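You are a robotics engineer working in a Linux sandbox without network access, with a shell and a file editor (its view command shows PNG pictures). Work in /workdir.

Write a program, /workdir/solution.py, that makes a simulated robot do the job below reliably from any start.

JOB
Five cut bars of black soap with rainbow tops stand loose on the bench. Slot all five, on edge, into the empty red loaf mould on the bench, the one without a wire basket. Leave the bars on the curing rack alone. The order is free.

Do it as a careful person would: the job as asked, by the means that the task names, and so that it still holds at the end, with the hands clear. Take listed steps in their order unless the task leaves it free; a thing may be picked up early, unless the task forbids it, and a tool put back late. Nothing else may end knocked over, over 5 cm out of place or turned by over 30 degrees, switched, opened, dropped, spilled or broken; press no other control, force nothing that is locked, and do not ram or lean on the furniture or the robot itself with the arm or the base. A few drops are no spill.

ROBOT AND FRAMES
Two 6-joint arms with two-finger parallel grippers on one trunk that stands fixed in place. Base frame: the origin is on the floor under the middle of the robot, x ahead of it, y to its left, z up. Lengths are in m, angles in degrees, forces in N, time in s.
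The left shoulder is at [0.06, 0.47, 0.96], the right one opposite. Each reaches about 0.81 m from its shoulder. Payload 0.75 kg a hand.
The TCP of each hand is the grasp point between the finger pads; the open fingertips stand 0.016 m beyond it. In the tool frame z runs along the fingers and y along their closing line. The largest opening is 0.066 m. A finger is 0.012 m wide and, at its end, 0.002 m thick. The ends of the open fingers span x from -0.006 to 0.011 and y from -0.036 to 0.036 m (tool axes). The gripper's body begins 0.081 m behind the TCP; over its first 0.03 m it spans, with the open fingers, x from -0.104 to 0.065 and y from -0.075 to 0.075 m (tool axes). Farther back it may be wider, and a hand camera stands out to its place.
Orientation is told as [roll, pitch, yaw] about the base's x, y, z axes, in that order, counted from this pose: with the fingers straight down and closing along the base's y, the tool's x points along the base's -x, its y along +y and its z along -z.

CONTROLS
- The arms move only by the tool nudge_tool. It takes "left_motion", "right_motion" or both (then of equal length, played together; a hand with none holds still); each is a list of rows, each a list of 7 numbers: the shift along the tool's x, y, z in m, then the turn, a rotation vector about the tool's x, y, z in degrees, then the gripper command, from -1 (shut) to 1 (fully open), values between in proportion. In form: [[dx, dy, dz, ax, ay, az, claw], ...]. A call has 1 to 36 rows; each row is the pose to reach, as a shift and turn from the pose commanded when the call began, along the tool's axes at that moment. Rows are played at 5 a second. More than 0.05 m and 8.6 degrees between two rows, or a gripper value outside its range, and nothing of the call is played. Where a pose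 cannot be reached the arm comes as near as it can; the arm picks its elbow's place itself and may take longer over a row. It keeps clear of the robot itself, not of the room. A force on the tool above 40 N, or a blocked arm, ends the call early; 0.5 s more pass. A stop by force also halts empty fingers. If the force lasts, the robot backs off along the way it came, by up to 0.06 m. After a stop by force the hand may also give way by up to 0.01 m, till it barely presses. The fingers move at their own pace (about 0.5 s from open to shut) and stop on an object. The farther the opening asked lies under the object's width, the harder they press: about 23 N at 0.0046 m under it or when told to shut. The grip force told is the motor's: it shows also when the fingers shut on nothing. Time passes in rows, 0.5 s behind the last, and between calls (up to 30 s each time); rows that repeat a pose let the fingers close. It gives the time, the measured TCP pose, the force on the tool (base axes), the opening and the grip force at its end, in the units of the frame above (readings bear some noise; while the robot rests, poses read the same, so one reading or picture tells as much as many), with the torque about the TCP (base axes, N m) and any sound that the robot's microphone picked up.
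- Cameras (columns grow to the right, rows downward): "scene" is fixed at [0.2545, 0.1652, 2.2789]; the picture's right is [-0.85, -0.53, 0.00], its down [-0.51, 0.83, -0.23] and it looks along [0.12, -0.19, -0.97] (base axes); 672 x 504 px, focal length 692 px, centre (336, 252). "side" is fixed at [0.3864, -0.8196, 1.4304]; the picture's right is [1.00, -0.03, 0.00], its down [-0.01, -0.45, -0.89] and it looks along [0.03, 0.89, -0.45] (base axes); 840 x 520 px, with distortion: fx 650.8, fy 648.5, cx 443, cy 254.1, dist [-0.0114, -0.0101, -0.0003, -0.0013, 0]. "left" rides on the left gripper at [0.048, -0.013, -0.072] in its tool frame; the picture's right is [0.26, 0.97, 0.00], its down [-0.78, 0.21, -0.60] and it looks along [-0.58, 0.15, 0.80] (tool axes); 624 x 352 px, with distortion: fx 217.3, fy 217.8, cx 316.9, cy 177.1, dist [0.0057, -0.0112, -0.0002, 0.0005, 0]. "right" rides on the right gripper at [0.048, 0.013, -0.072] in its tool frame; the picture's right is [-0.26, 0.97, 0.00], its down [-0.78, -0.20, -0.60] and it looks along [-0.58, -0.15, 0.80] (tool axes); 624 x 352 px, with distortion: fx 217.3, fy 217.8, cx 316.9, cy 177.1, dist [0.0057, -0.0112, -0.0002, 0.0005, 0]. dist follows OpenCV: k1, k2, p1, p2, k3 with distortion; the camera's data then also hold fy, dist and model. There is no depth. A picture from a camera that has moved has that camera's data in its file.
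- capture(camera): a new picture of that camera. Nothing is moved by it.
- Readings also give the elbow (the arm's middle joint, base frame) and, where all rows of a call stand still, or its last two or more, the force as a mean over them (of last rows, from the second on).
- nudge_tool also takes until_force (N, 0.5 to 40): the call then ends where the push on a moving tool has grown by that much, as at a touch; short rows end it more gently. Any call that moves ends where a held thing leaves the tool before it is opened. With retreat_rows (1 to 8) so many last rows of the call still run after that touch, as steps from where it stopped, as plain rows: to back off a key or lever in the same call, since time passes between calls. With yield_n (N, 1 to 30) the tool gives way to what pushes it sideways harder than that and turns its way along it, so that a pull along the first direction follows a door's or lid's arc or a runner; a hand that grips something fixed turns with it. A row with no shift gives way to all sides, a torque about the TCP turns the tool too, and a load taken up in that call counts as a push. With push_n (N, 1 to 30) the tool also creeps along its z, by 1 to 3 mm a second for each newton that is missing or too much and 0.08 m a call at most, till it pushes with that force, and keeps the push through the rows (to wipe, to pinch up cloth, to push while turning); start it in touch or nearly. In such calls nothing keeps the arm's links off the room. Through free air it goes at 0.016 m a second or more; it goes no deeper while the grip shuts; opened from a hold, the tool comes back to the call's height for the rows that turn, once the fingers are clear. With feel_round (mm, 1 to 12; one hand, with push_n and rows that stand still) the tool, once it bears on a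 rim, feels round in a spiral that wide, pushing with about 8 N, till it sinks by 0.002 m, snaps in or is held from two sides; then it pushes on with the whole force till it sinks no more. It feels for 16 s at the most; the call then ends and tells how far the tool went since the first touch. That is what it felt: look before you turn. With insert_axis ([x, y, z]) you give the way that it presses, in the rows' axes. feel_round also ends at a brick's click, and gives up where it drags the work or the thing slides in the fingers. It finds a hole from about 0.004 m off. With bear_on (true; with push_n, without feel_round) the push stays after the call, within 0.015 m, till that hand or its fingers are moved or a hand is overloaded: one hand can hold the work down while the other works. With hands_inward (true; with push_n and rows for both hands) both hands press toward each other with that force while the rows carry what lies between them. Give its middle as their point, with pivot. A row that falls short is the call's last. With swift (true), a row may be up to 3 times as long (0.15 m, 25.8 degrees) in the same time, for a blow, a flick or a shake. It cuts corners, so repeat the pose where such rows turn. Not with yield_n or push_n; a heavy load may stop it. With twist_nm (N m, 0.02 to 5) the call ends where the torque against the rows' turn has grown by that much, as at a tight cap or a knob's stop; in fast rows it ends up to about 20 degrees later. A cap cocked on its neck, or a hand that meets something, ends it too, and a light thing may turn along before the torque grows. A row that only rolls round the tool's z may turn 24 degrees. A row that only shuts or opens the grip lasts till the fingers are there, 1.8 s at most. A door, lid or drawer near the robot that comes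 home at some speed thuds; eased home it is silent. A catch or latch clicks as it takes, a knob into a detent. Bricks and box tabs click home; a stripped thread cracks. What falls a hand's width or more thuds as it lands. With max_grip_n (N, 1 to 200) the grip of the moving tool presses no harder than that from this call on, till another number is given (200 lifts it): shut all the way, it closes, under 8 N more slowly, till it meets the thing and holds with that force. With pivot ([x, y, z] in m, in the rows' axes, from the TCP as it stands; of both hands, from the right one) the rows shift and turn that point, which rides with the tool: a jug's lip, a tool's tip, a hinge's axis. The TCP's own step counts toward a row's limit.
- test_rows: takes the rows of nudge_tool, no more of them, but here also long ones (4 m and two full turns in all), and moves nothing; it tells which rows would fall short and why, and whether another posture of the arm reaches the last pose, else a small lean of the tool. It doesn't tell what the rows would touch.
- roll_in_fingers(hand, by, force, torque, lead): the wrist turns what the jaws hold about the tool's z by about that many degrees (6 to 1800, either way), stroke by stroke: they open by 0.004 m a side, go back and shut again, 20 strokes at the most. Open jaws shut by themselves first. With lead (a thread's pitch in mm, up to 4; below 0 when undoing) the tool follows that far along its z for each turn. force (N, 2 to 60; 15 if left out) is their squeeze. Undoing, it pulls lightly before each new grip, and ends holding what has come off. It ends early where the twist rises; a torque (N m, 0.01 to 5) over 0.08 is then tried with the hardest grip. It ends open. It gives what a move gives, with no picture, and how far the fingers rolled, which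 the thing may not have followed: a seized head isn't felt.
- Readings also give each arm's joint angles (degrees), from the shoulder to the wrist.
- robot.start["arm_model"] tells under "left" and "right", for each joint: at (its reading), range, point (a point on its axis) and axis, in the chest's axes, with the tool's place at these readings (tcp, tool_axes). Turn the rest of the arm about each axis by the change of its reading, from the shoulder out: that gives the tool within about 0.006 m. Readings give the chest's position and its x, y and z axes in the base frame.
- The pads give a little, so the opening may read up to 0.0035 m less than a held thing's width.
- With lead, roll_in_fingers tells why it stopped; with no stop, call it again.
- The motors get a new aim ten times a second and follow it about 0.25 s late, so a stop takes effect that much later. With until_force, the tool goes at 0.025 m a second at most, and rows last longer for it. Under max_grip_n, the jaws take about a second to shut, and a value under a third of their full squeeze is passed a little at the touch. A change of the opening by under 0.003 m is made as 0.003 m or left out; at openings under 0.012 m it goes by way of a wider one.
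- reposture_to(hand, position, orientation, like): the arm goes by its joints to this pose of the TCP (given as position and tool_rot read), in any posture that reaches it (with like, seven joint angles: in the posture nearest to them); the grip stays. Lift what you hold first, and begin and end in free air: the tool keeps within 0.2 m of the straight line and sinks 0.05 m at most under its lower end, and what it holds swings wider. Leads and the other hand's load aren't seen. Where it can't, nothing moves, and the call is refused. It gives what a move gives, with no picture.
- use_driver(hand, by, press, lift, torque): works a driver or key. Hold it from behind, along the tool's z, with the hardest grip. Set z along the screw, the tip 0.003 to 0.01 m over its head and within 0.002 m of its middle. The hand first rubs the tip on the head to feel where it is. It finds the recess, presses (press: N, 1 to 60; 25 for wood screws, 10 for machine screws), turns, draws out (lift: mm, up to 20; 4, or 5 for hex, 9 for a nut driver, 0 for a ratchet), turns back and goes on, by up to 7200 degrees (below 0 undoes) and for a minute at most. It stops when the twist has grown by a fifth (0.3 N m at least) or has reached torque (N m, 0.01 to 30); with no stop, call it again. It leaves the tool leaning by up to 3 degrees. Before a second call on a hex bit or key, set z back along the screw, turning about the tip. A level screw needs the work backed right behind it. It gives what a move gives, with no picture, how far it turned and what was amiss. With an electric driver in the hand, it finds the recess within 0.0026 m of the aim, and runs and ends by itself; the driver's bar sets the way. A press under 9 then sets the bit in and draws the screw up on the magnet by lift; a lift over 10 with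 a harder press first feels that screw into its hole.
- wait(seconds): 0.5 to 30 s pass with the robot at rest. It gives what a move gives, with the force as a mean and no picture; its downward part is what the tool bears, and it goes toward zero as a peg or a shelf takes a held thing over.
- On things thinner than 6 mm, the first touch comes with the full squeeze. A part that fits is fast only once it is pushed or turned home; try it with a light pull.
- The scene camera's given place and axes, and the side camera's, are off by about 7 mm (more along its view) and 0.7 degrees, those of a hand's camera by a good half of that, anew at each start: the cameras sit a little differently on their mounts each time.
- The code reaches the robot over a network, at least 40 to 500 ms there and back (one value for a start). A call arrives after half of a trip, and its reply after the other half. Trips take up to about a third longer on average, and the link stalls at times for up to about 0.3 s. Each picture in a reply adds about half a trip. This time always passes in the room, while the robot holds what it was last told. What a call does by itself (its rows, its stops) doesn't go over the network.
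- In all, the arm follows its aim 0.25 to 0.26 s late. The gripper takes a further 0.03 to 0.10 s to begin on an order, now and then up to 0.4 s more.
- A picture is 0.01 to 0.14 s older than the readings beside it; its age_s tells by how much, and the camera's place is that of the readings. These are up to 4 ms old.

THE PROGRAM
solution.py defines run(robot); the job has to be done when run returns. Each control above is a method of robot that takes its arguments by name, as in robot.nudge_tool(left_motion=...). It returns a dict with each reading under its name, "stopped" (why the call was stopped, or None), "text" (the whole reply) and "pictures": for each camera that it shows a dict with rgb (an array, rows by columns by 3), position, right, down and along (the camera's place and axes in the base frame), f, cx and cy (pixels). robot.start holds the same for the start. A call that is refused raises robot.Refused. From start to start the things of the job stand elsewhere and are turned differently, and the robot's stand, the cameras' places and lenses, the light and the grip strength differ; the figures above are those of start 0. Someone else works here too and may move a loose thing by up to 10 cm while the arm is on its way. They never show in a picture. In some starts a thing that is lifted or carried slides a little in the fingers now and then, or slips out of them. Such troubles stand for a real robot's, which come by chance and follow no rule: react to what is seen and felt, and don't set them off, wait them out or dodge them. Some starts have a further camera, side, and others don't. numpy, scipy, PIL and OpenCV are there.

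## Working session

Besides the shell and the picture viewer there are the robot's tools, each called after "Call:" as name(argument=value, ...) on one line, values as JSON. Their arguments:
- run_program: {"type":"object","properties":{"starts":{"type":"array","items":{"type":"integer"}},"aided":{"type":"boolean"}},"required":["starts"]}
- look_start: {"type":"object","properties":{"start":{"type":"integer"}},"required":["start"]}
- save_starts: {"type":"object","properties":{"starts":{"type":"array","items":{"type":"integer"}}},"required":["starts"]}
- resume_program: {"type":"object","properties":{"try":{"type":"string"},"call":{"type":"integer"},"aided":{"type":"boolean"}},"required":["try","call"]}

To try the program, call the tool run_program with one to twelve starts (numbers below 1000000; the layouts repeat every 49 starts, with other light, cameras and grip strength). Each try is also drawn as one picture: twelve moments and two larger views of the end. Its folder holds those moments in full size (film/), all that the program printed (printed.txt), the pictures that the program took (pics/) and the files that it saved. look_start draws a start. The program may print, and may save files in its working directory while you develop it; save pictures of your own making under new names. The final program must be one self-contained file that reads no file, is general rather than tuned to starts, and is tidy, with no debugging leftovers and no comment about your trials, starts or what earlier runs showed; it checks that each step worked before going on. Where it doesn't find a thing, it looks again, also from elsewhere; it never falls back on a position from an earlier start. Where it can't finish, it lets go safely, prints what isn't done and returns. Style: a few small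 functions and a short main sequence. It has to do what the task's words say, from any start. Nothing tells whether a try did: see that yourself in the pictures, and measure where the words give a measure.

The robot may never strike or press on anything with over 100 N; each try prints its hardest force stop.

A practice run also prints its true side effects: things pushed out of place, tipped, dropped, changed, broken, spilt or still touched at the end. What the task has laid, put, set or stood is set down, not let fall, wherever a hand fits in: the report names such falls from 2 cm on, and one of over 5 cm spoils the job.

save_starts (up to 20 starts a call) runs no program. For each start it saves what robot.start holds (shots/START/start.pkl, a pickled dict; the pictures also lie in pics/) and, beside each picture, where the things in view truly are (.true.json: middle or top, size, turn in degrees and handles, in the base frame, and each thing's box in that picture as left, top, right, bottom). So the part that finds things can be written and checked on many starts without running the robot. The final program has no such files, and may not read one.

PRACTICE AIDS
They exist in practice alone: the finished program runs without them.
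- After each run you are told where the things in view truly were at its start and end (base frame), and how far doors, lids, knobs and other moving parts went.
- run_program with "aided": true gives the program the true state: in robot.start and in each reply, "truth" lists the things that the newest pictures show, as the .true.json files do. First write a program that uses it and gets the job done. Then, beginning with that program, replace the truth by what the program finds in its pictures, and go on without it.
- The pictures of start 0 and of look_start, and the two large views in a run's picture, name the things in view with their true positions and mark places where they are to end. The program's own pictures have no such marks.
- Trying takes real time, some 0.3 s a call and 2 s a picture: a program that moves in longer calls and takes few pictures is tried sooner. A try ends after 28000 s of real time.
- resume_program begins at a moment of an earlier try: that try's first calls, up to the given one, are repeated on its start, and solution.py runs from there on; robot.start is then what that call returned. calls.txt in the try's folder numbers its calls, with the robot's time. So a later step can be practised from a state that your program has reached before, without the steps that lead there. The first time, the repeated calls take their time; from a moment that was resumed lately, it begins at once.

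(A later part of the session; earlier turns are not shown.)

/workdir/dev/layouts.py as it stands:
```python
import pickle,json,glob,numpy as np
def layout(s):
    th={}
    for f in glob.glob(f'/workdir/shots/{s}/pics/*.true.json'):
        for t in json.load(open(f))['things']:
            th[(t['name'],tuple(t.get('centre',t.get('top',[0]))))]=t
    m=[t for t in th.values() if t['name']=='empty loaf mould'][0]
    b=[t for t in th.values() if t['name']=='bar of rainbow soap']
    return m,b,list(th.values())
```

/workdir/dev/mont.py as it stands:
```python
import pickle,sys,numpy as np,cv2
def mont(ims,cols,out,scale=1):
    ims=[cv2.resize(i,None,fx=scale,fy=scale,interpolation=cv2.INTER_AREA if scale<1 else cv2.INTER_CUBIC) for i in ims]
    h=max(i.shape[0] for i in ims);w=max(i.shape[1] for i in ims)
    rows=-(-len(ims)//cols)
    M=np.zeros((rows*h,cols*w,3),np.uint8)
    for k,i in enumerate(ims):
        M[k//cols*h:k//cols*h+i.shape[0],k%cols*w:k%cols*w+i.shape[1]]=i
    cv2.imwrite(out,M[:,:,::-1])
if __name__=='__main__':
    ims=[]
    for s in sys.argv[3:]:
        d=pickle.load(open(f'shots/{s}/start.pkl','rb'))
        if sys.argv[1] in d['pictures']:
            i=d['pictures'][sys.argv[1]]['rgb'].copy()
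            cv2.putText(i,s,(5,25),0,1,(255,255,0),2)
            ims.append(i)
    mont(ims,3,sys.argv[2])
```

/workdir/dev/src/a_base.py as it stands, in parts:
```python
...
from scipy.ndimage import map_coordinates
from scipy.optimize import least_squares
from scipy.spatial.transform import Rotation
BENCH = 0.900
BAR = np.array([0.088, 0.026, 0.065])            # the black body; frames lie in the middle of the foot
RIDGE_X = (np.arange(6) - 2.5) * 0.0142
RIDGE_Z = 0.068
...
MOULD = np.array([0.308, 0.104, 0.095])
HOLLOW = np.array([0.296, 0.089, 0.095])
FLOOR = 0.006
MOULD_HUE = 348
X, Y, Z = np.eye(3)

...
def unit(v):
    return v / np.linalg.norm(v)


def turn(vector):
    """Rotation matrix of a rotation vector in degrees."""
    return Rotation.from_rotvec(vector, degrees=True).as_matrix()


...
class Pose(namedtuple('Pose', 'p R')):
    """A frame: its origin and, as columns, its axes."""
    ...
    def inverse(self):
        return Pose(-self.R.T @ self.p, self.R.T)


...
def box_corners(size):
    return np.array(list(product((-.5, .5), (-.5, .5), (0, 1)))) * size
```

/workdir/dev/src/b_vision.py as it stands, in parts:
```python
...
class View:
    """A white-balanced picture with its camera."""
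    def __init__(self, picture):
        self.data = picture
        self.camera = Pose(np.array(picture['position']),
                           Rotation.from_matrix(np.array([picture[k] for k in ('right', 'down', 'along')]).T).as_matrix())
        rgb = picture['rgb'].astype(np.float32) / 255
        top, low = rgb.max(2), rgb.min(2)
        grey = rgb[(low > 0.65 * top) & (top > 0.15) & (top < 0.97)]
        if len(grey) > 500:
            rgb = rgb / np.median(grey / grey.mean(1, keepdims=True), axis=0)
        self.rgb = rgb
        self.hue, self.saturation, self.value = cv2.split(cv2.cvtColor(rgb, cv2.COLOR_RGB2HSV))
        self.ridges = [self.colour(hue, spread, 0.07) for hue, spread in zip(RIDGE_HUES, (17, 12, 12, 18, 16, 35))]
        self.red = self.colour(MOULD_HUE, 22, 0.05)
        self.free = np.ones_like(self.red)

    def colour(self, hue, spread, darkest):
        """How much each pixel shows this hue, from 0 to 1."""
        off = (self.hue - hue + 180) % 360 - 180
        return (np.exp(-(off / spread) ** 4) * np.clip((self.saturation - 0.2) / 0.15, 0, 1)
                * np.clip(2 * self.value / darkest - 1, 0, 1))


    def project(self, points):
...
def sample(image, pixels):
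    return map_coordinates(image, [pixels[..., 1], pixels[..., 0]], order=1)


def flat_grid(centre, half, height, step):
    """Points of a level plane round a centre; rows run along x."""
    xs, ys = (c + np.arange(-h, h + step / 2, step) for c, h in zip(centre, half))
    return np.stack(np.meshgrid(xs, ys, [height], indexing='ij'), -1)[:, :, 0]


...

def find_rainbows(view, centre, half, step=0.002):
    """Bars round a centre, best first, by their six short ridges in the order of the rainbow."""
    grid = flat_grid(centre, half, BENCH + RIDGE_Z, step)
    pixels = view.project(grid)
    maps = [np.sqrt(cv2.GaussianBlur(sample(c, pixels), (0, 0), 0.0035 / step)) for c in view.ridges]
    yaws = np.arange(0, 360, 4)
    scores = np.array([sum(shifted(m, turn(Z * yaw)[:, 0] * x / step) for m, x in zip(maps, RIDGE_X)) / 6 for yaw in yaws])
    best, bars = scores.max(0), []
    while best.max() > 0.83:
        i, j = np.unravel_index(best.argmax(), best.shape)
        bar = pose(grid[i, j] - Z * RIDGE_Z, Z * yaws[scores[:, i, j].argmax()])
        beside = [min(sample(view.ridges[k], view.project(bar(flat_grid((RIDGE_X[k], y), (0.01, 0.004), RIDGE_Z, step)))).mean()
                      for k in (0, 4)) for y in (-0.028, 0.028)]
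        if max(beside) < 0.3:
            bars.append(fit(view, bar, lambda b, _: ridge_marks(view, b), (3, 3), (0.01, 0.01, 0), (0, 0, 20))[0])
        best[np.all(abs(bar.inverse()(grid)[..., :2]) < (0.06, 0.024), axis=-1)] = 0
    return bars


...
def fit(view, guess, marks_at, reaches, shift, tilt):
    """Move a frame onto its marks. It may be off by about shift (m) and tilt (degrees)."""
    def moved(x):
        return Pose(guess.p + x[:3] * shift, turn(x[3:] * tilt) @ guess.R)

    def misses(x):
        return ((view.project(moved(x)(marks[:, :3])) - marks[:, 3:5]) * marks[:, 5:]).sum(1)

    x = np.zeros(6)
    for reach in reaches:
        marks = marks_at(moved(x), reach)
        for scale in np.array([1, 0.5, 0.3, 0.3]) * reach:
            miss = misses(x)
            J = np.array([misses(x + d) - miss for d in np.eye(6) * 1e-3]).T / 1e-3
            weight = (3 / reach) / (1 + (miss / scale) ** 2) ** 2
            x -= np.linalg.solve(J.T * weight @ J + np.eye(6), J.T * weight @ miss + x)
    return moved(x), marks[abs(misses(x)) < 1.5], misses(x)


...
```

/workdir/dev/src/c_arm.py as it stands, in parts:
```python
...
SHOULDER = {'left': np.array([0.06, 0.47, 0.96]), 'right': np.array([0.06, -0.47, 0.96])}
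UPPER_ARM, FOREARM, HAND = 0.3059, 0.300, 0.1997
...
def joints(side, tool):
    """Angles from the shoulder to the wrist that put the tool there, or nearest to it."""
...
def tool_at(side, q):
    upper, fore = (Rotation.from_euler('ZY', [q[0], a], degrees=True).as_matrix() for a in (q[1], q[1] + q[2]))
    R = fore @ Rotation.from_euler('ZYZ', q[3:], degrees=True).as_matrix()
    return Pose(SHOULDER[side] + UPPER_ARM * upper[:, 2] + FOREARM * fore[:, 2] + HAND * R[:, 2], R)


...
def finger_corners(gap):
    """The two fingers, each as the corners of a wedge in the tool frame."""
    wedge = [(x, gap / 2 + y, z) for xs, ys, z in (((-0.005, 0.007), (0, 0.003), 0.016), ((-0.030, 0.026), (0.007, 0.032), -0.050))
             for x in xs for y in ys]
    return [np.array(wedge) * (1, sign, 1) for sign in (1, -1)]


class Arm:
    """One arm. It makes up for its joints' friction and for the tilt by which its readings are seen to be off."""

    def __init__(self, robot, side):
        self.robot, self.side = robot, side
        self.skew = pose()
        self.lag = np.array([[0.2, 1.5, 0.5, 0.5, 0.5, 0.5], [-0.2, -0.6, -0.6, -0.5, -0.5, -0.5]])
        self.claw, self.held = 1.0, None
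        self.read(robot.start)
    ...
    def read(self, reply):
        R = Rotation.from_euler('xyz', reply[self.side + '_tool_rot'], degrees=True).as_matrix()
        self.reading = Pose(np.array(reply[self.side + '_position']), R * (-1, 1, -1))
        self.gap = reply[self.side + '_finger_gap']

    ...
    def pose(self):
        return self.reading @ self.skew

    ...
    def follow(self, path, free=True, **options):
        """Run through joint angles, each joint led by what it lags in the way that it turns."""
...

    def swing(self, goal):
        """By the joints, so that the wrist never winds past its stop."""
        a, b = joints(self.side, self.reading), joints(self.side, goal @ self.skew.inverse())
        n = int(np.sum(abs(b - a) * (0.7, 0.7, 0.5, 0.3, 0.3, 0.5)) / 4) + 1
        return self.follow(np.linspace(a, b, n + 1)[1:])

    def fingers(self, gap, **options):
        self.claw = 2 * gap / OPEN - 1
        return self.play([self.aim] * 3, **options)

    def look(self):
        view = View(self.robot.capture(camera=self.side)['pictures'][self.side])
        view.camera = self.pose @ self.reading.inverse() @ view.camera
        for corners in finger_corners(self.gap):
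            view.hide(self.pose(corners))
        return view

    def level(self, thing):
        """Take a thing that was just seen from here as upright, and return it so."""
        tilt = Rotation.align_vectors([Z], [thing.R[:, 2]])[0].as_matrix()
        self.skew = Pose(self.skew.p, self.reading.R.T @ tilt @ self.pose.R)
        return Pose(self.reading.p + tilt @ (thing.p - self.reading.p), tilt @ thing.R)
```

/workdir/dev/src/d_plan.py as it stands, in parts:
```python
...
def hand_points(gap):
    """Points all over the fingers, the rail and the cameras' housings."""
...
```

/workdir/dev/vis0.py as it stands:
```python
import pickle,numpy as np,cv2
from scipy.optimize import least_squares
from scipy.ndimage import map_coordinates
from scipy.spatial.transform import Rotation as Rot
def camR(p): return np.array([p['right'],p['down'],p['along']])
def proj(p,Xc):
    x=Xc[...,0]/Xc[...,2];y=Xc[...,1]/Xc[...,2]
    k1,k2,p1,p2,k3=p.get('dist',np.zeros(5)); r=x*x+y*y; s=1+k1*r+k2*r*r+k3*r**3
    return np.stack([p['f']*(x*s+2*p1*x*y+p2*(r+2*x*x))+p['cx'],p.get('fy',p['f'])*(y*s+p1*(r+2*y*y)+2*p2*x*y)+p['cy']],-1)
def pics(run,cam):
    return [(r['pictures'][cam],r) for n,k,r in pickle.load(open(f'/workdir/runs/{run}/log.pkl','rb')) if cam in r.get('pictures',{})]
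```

View /tmp/z.png

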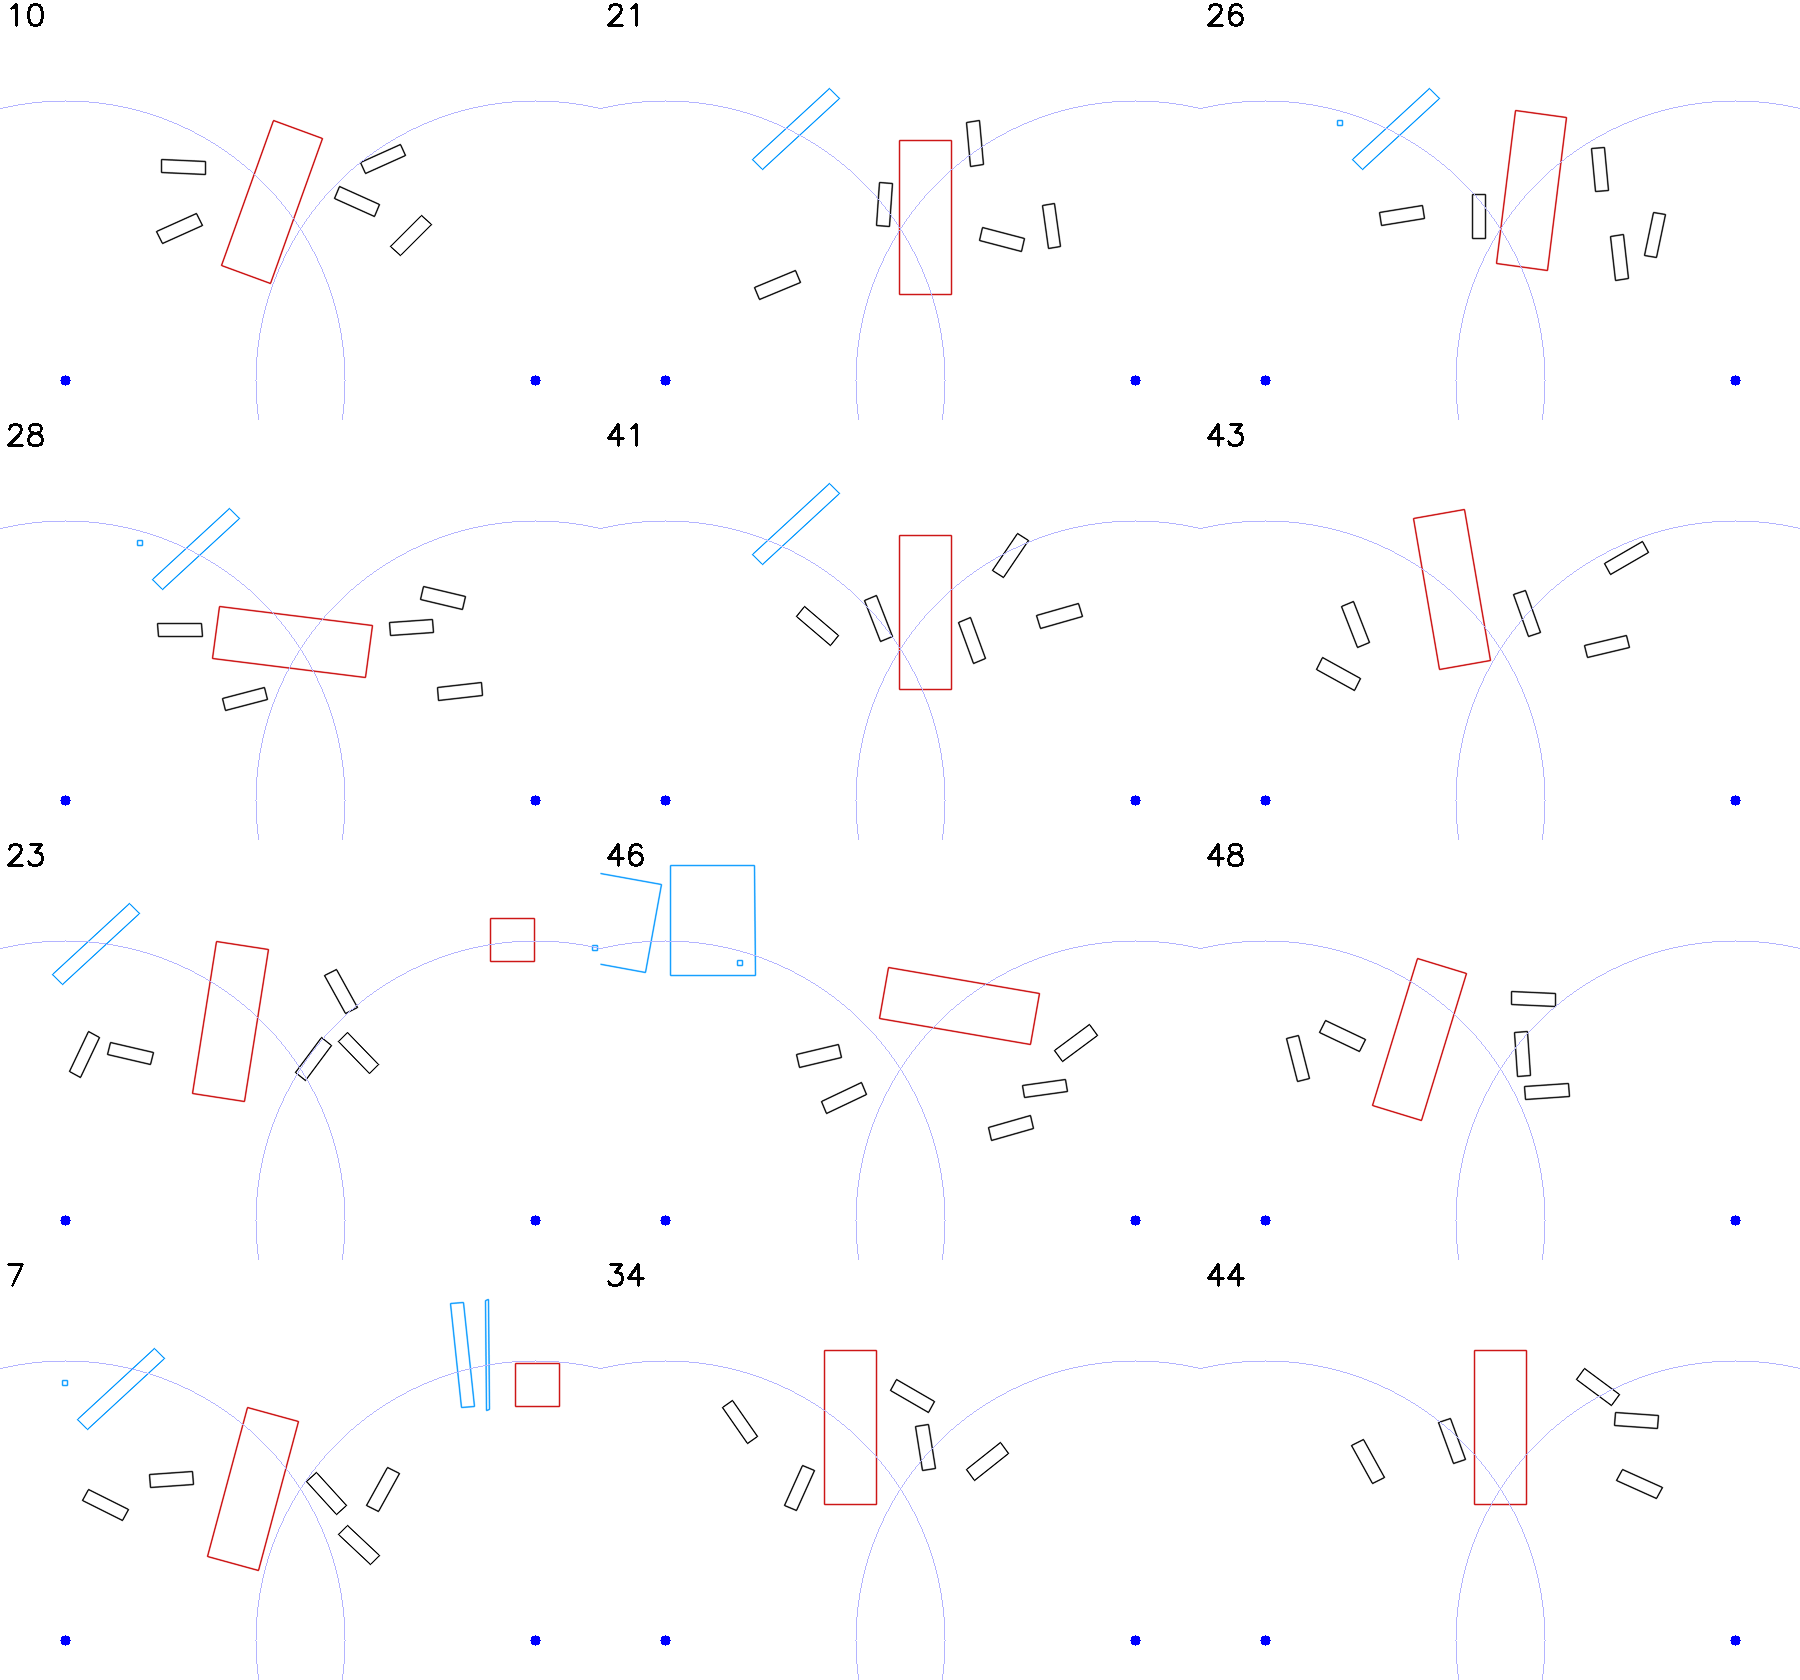

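```bash
cd /workdir/dev; cat > /tmp/f.py <<'E'
import sys,pickle; sys.path.insert(0,'/workdir/dev')
exec(''.join(open('/workdir/dev/'+f).read() for f in ('src/a_base.py','src/b_vision.py','src/c_arm.py','src/d_plan.py')))
from vis0 import pics
from mont import mont
ims=[]
for p,r in pics('007_start5','side')[1:3]:
    v=View(p); st=r['state']; R=Rotation.from_euler('xyz',st['right_tool_rot'],degrees=True).as_matrix()*(-1,1,-1); T=Pose(np.array(st['right_position']),R)
    k=len(ims); a,b=np.meshgrid(np.arange(-0.13,0.13,0.0003),np.arange(-0.14,0.03,0.0003))
    near=np.sign(T.inverse()(v.camera.p)[1])*0.04
    P=np.stack([a,0*a+near,b],-1) if k==0 else np.stack([0*a,a,b],-1)
    px=v.project(T(P)); im=np.stack([sample(v.rgb[...,c],px) for c in range(3)],-1); im=np.ascontiguousarray((np.clip(im,0,1)**0.5*255).astype(np.uint8))
    for q in hand_points(0.066):
        if k==0 and q[1]*near<0: continue
        cv2.circle(im,(int((q[k]+0.13)/0.0003),int((q[2]+0.14)/0.0003)),2,(255,255,0),-1)
    ims.append(im)
mont(ims,2,'/tmp/z.png',1)
E
python3 /tmp/f.py
```

```text
(no output)
```

View /tmp/z.png

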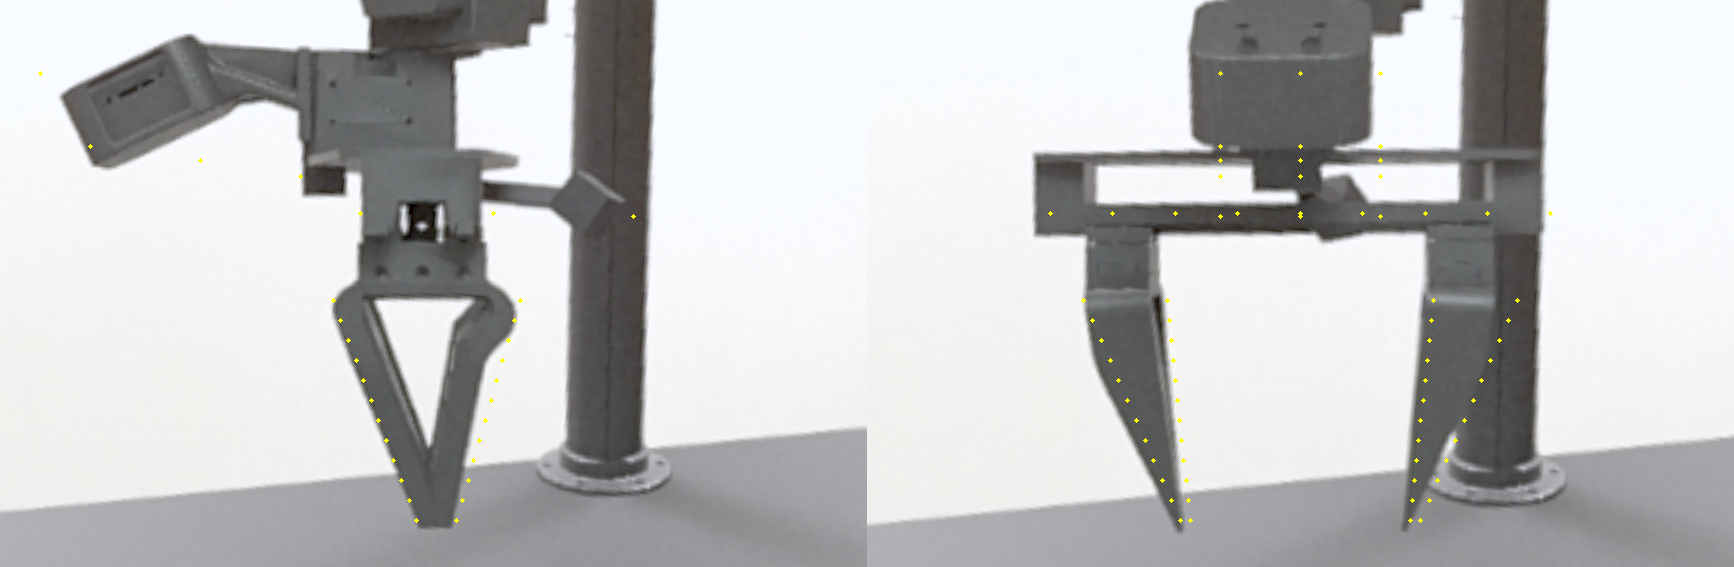

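```bash
cd /workdir/dev; python3 - <<'E'
s=open('src/a_base.py').read()
s=s.replace("from scipy.optimize import least_squares","from scipy.optimize import linear_sum_assignment")
s=s.replace("FLOOR = 0.006\n","FLOOR = 0.006\nDEPTH = MOULD[2] - FLOOR\n").replace("RIDGE_X =","BAR_BOX = np.array([0.088, 0.026, 0.073])        # with its ridges\nRIDGE_X =")
s+='''

def facing(frame, direction):
    """The frame or its half turn, whichever has its x that way."""
    return frame if frame.R[:, 0] @ direction >= 0 else frame @ pose(rotation=Z * 180)


def heading(frame):
    return np.degrees(np.arctan2(frame.R[1, 0], frame.R[0, 0]))


def apart(a, b):
    return np.linalg.norm((a.p - b.p)[:2])


def align(a, b):
    """The least rotation that takes direction a to b."""
    return Rotation.align_vectors([b], [a])[0].as_matrix()
'''
open('src/a_base.py','w').write(s)

s=open('src/b_vision.py').read()
s=s.replace('''        self.red = self.colour(MOULD_HUE, 22, 0.05)
''','''        r, g, b = cv2.split(cv2.GaussianBlur(rgb, (0, 0), 0.8))
        self.red = np.clip((r - g - abs(b - g - 0.2 * (r - g))) / (r + g + 0.05) * 8 - 0.3, 0, 1)
''')
s=s.replace("def find_rainbows(view, centre, half, step=0.002):","def find_rainbows(view, centre, half, step=0.002, least=0.83):").replace("best.max() > 0.83","best.max() > least")
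s=s.replace("return moved(x), marks[abs(misses(x)) < 1.5], misses(x)","return moved(x), marks[abs(misses(x)) < max(1.5, reaches[-1] / 2)]")
open('src/b_vision.py','w').write(s)
s=open('src/a_base.py').read().replace("MOULD_HUE = 348\n",""); open('src/a_base.py','w').write(s)

s=open('src/c_arm.py').read()
s=s.replace('''class Arm:''','''def hand_points(gap):
    """Points all over the fingers, the rail and the cameras' housings."""
    fingers = [np.linspace(f[:4], f[4:], 12).reshape(-1, 3) for f in finger_corners(gap)]
    rail = list(product((-0.022, 0.018), np.linspace(-0.075, 0.075, 9), [-0.074]))
    housings = [(x, y, z) for x, z in ((-0.04, -0.085), (-0.07, -0.1), (-0.103, -0.094), (-0.118, -0.118), (0.06, -0.075))
                for y in (-0.024, 0, 0.024)]
    return np.vstack([*fingers, rail, housings])


class Arm:''')
s=s.replace("((-0.030, 0.026), (0.007, 0.032), -0.050)","((-0.029, 0.025), (0.007, 0.030), -0.047)")
a=s.index("    def swing"); b=s.index("    def fingers")
s=s[:a]+'''    def swing(self, goal):
        """By the joints, so that the wrist never winds past its stop, and in an arch over the things on the bench."""
        a, b = joints(self.side, self.reading), joints(self.side, goal @ self.skew.inverse())
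        t = np.linspace(0, 1, int(np.linalg.norm((b - a) * (1.2, 1.2, 1, 0.9, 0.9, 0.9)) / 6) + 2)
        points = hand_points(self.gap)
        if self.held:
            points = np.vstack([points, self.held(box_corners(BAR))])
        for arch in range(0, 30, 3):
            path = a + np.outer(t, b - a) - np.outer(arch * np.sqrt(abs(np.sin(np.pi * t))), np.eye(6)[1])
            heights = [tool_at(self.side, q)(points)[:, 2].min() for q in path]
            if min(heights) >= min(heights[0], heights[-1], BENCH + 0.145) - 0.001:
                break
        return self.follow(path[1:])

    def park(self):
        """Out to the side, clear of the bench and of the view from above."""
        roll = np.clip(joints(self.side, self.reading)[5], -160, 160)
        self.swing(tool_at(self.side, [70 * np.sign(SHOULDER[self.side][1]), -5, 85, 0, 92, roll]))

'''+s[b:]
s=s.replace("tilt = Rotation.align_vectors([Z], [thing.R[:, 2]])[0].as_matrix()","tilt = align(thing.R[:, 2], Z)")
open('src/c_arm.py','w').write(s)
E
cat > src/d_plan.py <<'E'


# ---------------------------------------------------------------- planning

TIP = 10                    # degrees by which one end of a bar leads into the mould
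# Places along the mould in the order of filling, each with the bar's lean away from the one before.
SLOT_ROWS = (((0.097, 6), (0.050, 6), (0.003, 6), (-0.044, 6), (-0.097, 0)),
             ((0.077, 10), (0.036, 10), (-0.005, 10), (-0.046, 10), (-0.098, 0)),
             ((0.060, 14), (0.024, 14), (-0.012, 14), (-0.048, 14), (-0.099, 0)))
HOLDS = list(product((12, 18, 25, 32, 39, 45), (0.060, 0.068)))      # the tool's tilt, and its height on the bar
RELAY = 7                   # the cost of first setting a bar down elsewhere

Grip = namedtuple('Grip', 'side way tool gap')


def clearance(points, boxes):
    least = 1.0
    for frame, size in boxes:
        out = abs(frame.inverse()(points) - Z * size[2] / 2) - size / 2
        least = min(least, (np.linalg.norm(np.maximum(out, 0), axis=1) + np.minimum(out.max(1), 0)).min())
    return least


def obstacles(bars, but=None):
    return [(bar, BAR_BOX) for bar in bars if bar is not but]


def long_walls(mould):
    thickness = (MOULD[1] - HOLLOW[1]) / 2
    return [(mould @ pose(Y * sign * (HOLLOW[1] + thickness) / 2), np.array([MOULD[0], thickness, MOULD[2]])) for sign in (1, -1)]


def crowding(tool, gap, boxes, room=0.010):
    return (max(room - clearance(tool(hand_points(gap)), boxes), 0) / 0.006) ** 2


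def stretch(side, tool):
    return np.linalg.norm(tool.p - HAND * tool.R[:, 2] - SHOULDER[side])


def strain(side, tool):
    """0 for an easy pose, above 1 for a hard one, infinite beyond the arm's range."""
    d = stretch(side, tool)
    if d > 0.602:
        return np.inf
    q = joints(side, tool)
    return np.inf if abs(q[5]) > 169 or not 15 < q[4] < 120 else (max(d - 0.55, 0) / 0.033) ** 3


def within_reach(side, tool):
    """The pose, drawn level towards the shoulder as far as need be."""
    inward = unit((SHOULDER[side] - tool.p + HAND * tool.R[:, 2]) * (1, 1, 0))
    return next((tool + inward * d for d in np.arange(0, 0.3, 0.003) if stretch(side, tool + inward * d) < 0.592), tool)


def hold(tilt, height, lean=0, twist=0):
    """The tool in the frame of a bar whose x points to the wrist. The more it tilts, the farther along it grips."""
    along = -0.004 - 0.0005 * max(tilt - 15, 0)
    return pose((along, 0, height), Z * twist) @ pose(rotation=X * lean) @ pose(rotation=Y * (180 + tilt))


def in_slot(mould, slot, side, height=0.0, tip=0.0, play=0.0005):
    """A bar in its slot, its x to the wrist. The end that tips down (+: the wrist's) is this high over the floor
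    and has this much play to its wall."""
    along, lean = slot
    frame = facing(mould @ pose((along, 0, FLOOR), Z * 90), SHOULDER[side] - mould.p)
    away = np.sign(frame.R[:, 1] @ mould.R[:, 0])
    end = -1 if tip < 0 else 1
    R = turn(Y * tip) @ turn(X * lean * away)
    corner = np.array([end, -away, 0]) * BAR / 2
    return frame @ Pose(np.array([end * (HOLLOW[1] / 2 - play), corner[1], height]) - R @ corner, R)


def placing_cost(side, tool, mould, slot, boxes=()):
    """How hard it is to reach a slot with the tool held so on the bar."""
    seated, *others = (in_slot(mould, slot, side, *way) @ tool for way in ((0, 0), (DEPTH + 0.008, TIP), (DEPTH - 0.02, 0)))
    cost = max(strain(side, p) for p in (seated, *others))
    return cost if cost == np.inf else cost + crowding(seated, 0.033, boxes) + crowding(seated, 0.033, long_walls(mould), 0.007)


def best_grip(side, tilt, height, bar, boxes):
    """The cost of the easiest grip on a bar with this arm and hold, and that grip."""
    best = (np.inf, None)
    for lean, twist, way in product((0, 8, -8, 16, -16), (0, 12, -12), (bar.R[:, 0], -bar.R[:, 0])):
        cost = ((tilt - 26) / 16) ** 2 + (height - 0.06) * 90 + (lean / 9) ** 2 + abs(twist) / 15
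        if cost < best[0]:
            tool = hold(tilt, height, lean, twist)
            cost += strain(side, facing(bar, way) @ tool + Z * 0.025)
        if cost < best[0]:
            for spare in (0, 0.007, 0.02):
                gap = 0.035 + 0.0002 * (abs(lean) + abs(twist)) + spare
                total = cost + crowding(facing(bar, way) @ tool, gap, boxes) + 0.004 / (spare + 0.004)
                best = min(best, (total, Grip(side, way, tool, gap)), key=lambda b: b[0])
    return best


def plan(bars, rows):
    """Of rows of slots, each with its mould, the easiest to fill, and the bar and grip to begin with."""
    ways = list(product(SHOULDER, HOLDS))
    solid = [(rows[0][0], MOULD)]
    now = [[best_grip(side, *held, bar, obstacles(bars, bar) + solid) for side, held in ways] for bar in bars]
    later = np.array([[best_grip(side, *held, bar, solid)[0] for side, held in ways] for bar in bars])
    grip_costs = np.array([[cost for cost, _ in grips] for grips in now])
    plans = []
    for mould, slots in rows:
        first = grip_costs + [[placing_cost(side, hold(*held), mould, slots[0], obstacles(bars, bar)) for side, held in ways]
                              for bar in bars]
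        table = [first] + [later + [placing_cost(side, hold(*held), mould, slot) for side, held in ways] for slot in slots[1:]]
        table = np.array(table).min(2)
        relay = RELAY + np.minimum(grip_costs.min(1), 100) + table.min(1, keepdims=True).clip(0, 30)
        slot_order, bar_order = linear_sum_assignment(np.minimum(table, relay)[:len(bars)])
        k = bar_order[0]
        direct = table[0, k] < relay[0, k]
        grip = now[k][(first if direct else grip_costs)[k].argmin()][1]
        cost = np.minimum(table, relay)[slot_order, bar_order].sum() + 0.25 * slots[0][1] + (mould.R[0, 0] < -0.5)
        plans.append((cost, mould, slots, bars[k], grip, direct))
    return min(plans, key=lambda p: p[0])[1:]


def spare_place(side, tool, bench, slot):
    """A bare place on the bench for the bar in the hand, from which it's easy to take it to its slot."""
    boxes = obstacles(bench.bars) + [(bench.mould, MOULD)]
    takers = sorted((placing_cost(s, hold(*held), bench.mould, slot), s, held) for s, held in product(SHOULDER, HOLDS[4:10:2]))[:3]
    best = (np.inf, None)
    for x, y, yaw in product(np.arange(0.35, 0.53, 0.025), np.arange(-0.3, 0.31, 0.025), range(0, 360, 20)):
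        place = pose((x, y, BENCH), Z * yaw)
        cost = strain(side, place @ tool + Z * 0.025)
        if cost < best[0] and clearance(place(flat_grid((0, 0), BAR[:2] / 2, 0, 0.0125).reshape(-1, 3)), boxes) > 0.03:
            again = [(more, s, place @ pose(rotation=Z * half) @ hold(*held)) for more, s, held in takers for half in (0, 180)]
            cost += min(min(more + strain(s, t + Z * 0.025), 50) + crowding(t, 0.05, boxes, 0.02) for more, s, t in again)
            cost += crowding(place @ tool, 0.04, boxes, 0.025) + 20 * (not is_bare(bench.view, place + -bench.offset))
            best = min(best, (cost, place), key=lambda b: b[0])
    return best[1]
E
cat >> src/b_vision.py <<'E'


def is_bare(view, place):
    """Whether only the pale bench shows where a bar would stand."""
    pixels = view.project(place(flat_grid((0, 0), (0.055, 0.025), 0, 0.003)))
    return np.mean((sample(view.saturation, pixels) > 0.3) | (sample(view.value, pixels) < 0.1)) < 0.03
E
cat > t_plan.py <<'E'
import sys,pickle,time
exec(''.join(open('/workdir/dev/'+f).read() for f in ('src/a_base.py','src/b_vision.py','src/c_arm.py','src/d_plan.py')))
from layouts import layout
from types import SimpleNamespace as NS
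is_bare=lambda *a:True
for s in [int(a) for a in sys.argv[1:]]:
    m,b,_=layout(s); t0=time.time()
    mould=pose((*m['centre'][:2],BENCH),Z*m['yaw']); bars=[pose((*t['centre'][:2],BENCH),Z*t['yaw']) for t in b]
    rows=[(mould@pose(rotation=Z*h),r) for h in (0,180) for r in SLOT_ROWS]; o=[]
    for _ in range(9):
        if not bars: break
        mould,slots,bar,g,direct=plan(bars,rows)
        if not o: o.append('%d%s'%(slots[0][1],'R' if mould.R[0,0]<-.5 else ''))
        T=facing(bar,g.way)@g.tool; cl=clearance(T(hand_points(g.gap)),obstacles(bars,bar)+[(mould,MOULD)])
        tilt=np.degrees(np.arcsin(g.tool.R[2,0]/np.hypot(g.tool.R[2,0],g.tool.R[2,2]))); lean=np.degrees(np.arcsin(g.tool.R[2,1])); H=hold(tilt,g.tool.p[2])
        bars=[x for x in bars if x is not bar]
        t='%s%.0f%s%s%s'%(g.side[0],tilt,'h' if g.tool.p[2]>0.065 else '','/%.0f'%lean if abs(lean)>1 else '',' c%d'%(cl*1e3) if cl<0.006 else '')
        if direct: o.append(t+' %.1f'%placing_cost(g.side,H,mould,slots[0],obstacles(bars))); slots=slots[1:]
        else:
            p=spare_place(g.side,H,NS(bars=bars,mould=mould,view=None,offset=0*Z),slots[0]); bars.append(p); o.append('RELAY '+t+' %.2f,%.2f'%tuple(p.p[:2]))
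        rows=[(mould,slots)]
    print('%2d'%s,'%.0fs'%(time.time()-t0),' | '.join(o),flush=True)
E
(python3 t_plan.py $(seq 0 24) > /tmp/a.txt & python3 t_plan.py $(seq 25 48) > /tmp/b.txt; wait); cat /tmp/a.txt /tmp/b.txt
```

```text
 0 2s 14 | r39h 3.5 | r32 1.1 | r25 0.2 | l39h 0.7 | l39 0.5
 1 2s 10 | r32 0.7 | r25 0.1 | r25 0.0 | l32 0.2 | l32 0.1
 2 2s 6 | r32 0.1 | r25 0.1 | r25 0.0 | l25 0.0 | l25 0.0
 3 2s 6 | r32 0.0 | r25 0.0 | l25 0.0 | r25 0.0 | l25 0.0
 4 2s 10 | l32 0.3 | l25 0.0 | r32 0.3 | r32 0.0 | r25 0.1
 5 3s 14 | l32 0.5 | l25 0.1 | r32 0.9 | r25 0.2 | r32 0.0
 6 2s 10 | l32 0.6 | l25 0.1 | r32 0.0 | r25 0.0 | r25 0.0
 7 2s 6 | l39 0.0 | l25 0.0 | r39 0.5 | r39 0.2 | l25 0.0
 8 2s 14 | l32 0.3 | l25 0.0 | r32 0.8 | r25 0.2 | r32 0.0
 9 2s 14 | r32 1.5 | r25 0.2 | r25 0.0 | l25 0.3 | l32 0.0
10 2s 10 | r39h 2.0 | r39 1.1 | r39 0.7 | l25 0.0 | l25 0.0
11 3s 6 | l32 0.1 | l25 0.0 | r25 0.0 | r25 0.0 | r25 0.0
12 2s 6 | l39 0.2 | l25 0.0 | l25 0.0 | r32 0.3 | r32 0.0
13 2s 6 | l32 0.2 | l25 0.1 | r25 0.0 | r25 0.0 | r25 0.0
14 2s 6 | l32 0.4 | l25 0.0 | l25 0.0 | r39 0.2 | r32 0.2
15 2s 14 | r25 0.4 | r25 0.0 | r18 0.0 | l25 0.0 | l25 0.0
16 2s 6 | l25 0.0 | l25 0.0 | r32 0.0 | r25 0.0 | r25 0.0
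17 2s 14 | r32/8 1.1 | r25 0.3 | r25 0.0 | l25 0.2 | l32 0.0
18 2s 10 | r32/8 c4 0.5 | l32 0.0 | l25 0.0 | r25 0.0 | r25 0.0
19 2s 14 | l25 0.4 | l25 0.0 | r32 0.8 | r25 0.2 | r39 0.0
20 2s 6 | r25 0.1 | r25 0.0 | r25 0.0 | l25 0.0 | l25 0.0
21 3s 6 | r32 0.2 | r25 0.0 | r18/-8 0.0 | l32h/8 c-3 0.0 | l25 0.0
22 2s 6 | r32/8 0.0 | r25 0.0 | l25 0.0 | l25 0.0 | r25 0.0
23 3s 10 | l32 0.1 | l25 0.0 | l25 0.0 | RELAY r25 0.35,-0.05 | l25 0.0 | RELAY r25 0.35,-0.07 | l32 0.0
24 2s 6 | r39 0.0 | r32 0.0 | l25 0.0 | l25 0.0 | r25 0.0
25 2s 14 | r32 2.0 | r32 0.4 | r25 0.0 | l32 0.4 | l32 0.2
26 2s 10 | r32 0.1 | r25 0.0 | r25 0.0 | l32/8 c5 0.8 | l32 0.4
27 2s 10 | l32 0.5 | r32 0.0 | l25 0.0 | r25 0.0 | r18 0.0
28 2s 6 | l25 0.0 | l25 0.0 | r32 0.6 | r25 0.0 | r25 0.0
29 3s 6 | l39 0.0 | l25 0.1 | l25 0.0 | r39 0.1 | r32 0.0
30 2s 6 | r39 0.3 | r32 0.0 | r25 0.0 | l25 0.0 | l25 0.0
31 3s 10 | r32 0.1 | l25 0.0 | l25 0.0 | r25 0.0 | r25h/-8 0.0
32 2s 6 | l25 0.0 | l32 0.0 | r32 0.1 | r25 0.0 | r25 0.0
33 2s 6 | r32 0.5 | r25 0.0 | r25 0.0 | l32 0.0 | l25 0.0
34 3s 10 | l39/8 1.3 | l32/8 0.0 | l25 0.0 | RELAY r25 0.35,-0.05 | l25 0.0 | r45 2.6
35 2s 10 | r39 0.9 | r32 0.0 | r25 0.0 | l32 0.1 | l32 0.0
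36 2s 6 | l39 0.2 | l32 0.0 | l25 0.0 | l25 0.0 | r45 0.5
37 2s 6 | l25 0.0 | l25 0.0 | r32 0.1 | r25 0.0 | r25 0.0
38 2s 14 | l45 5.6 | r32 3.1 | r25 0.5 | r25 0.0 | l39 0.1
39 2s 6 | l32 0.5 | l25 0.0 | r32 0.0 | r25 0.0 | r25 0.0
40 2s 10 | l32 0.4 | l25 0.0 | r25 0.1 | r25 0.0 | r25 0.0
41 3s 10 | r32/-8 c4 0.7 | r25 0.1 | r25 0.0 | l32 0.2 | l32/-8 c5 0.1
42 2s 14 | r32 0.4 | r25 0.0 | l25 0.0 | r25 0.0 | l25 0.0
43 2s 14 | l25 0.1 | l25 0.0 | l25h/16 0.0 | r45 4.8 | r45 1.9
44 2s 14 | r45 5.8 | l39h 1.3 | r32 0.6 | l25/-8 c4 0.1 | r32 0.0
45 2s 10 | r32 c5 0.3 | r25 0.1 | r25 0.0 | l25 0.0 | l25 0.0
46 2s 10 | r39 0.9 | r25 0.1 | r25 0.0 | r25 0.0 | RELAY l25 0.35,-0.02 | r25 0.0
47 2s 6 | l32 0.2 | l25 0.0 | r32 0.4 | r32 0.0 | r25 0.0
48 2s 6 | l39 0.1 | l25 0.0 | l25 0.0 | l32 0.0 | l45/-8 c1 0.0
```

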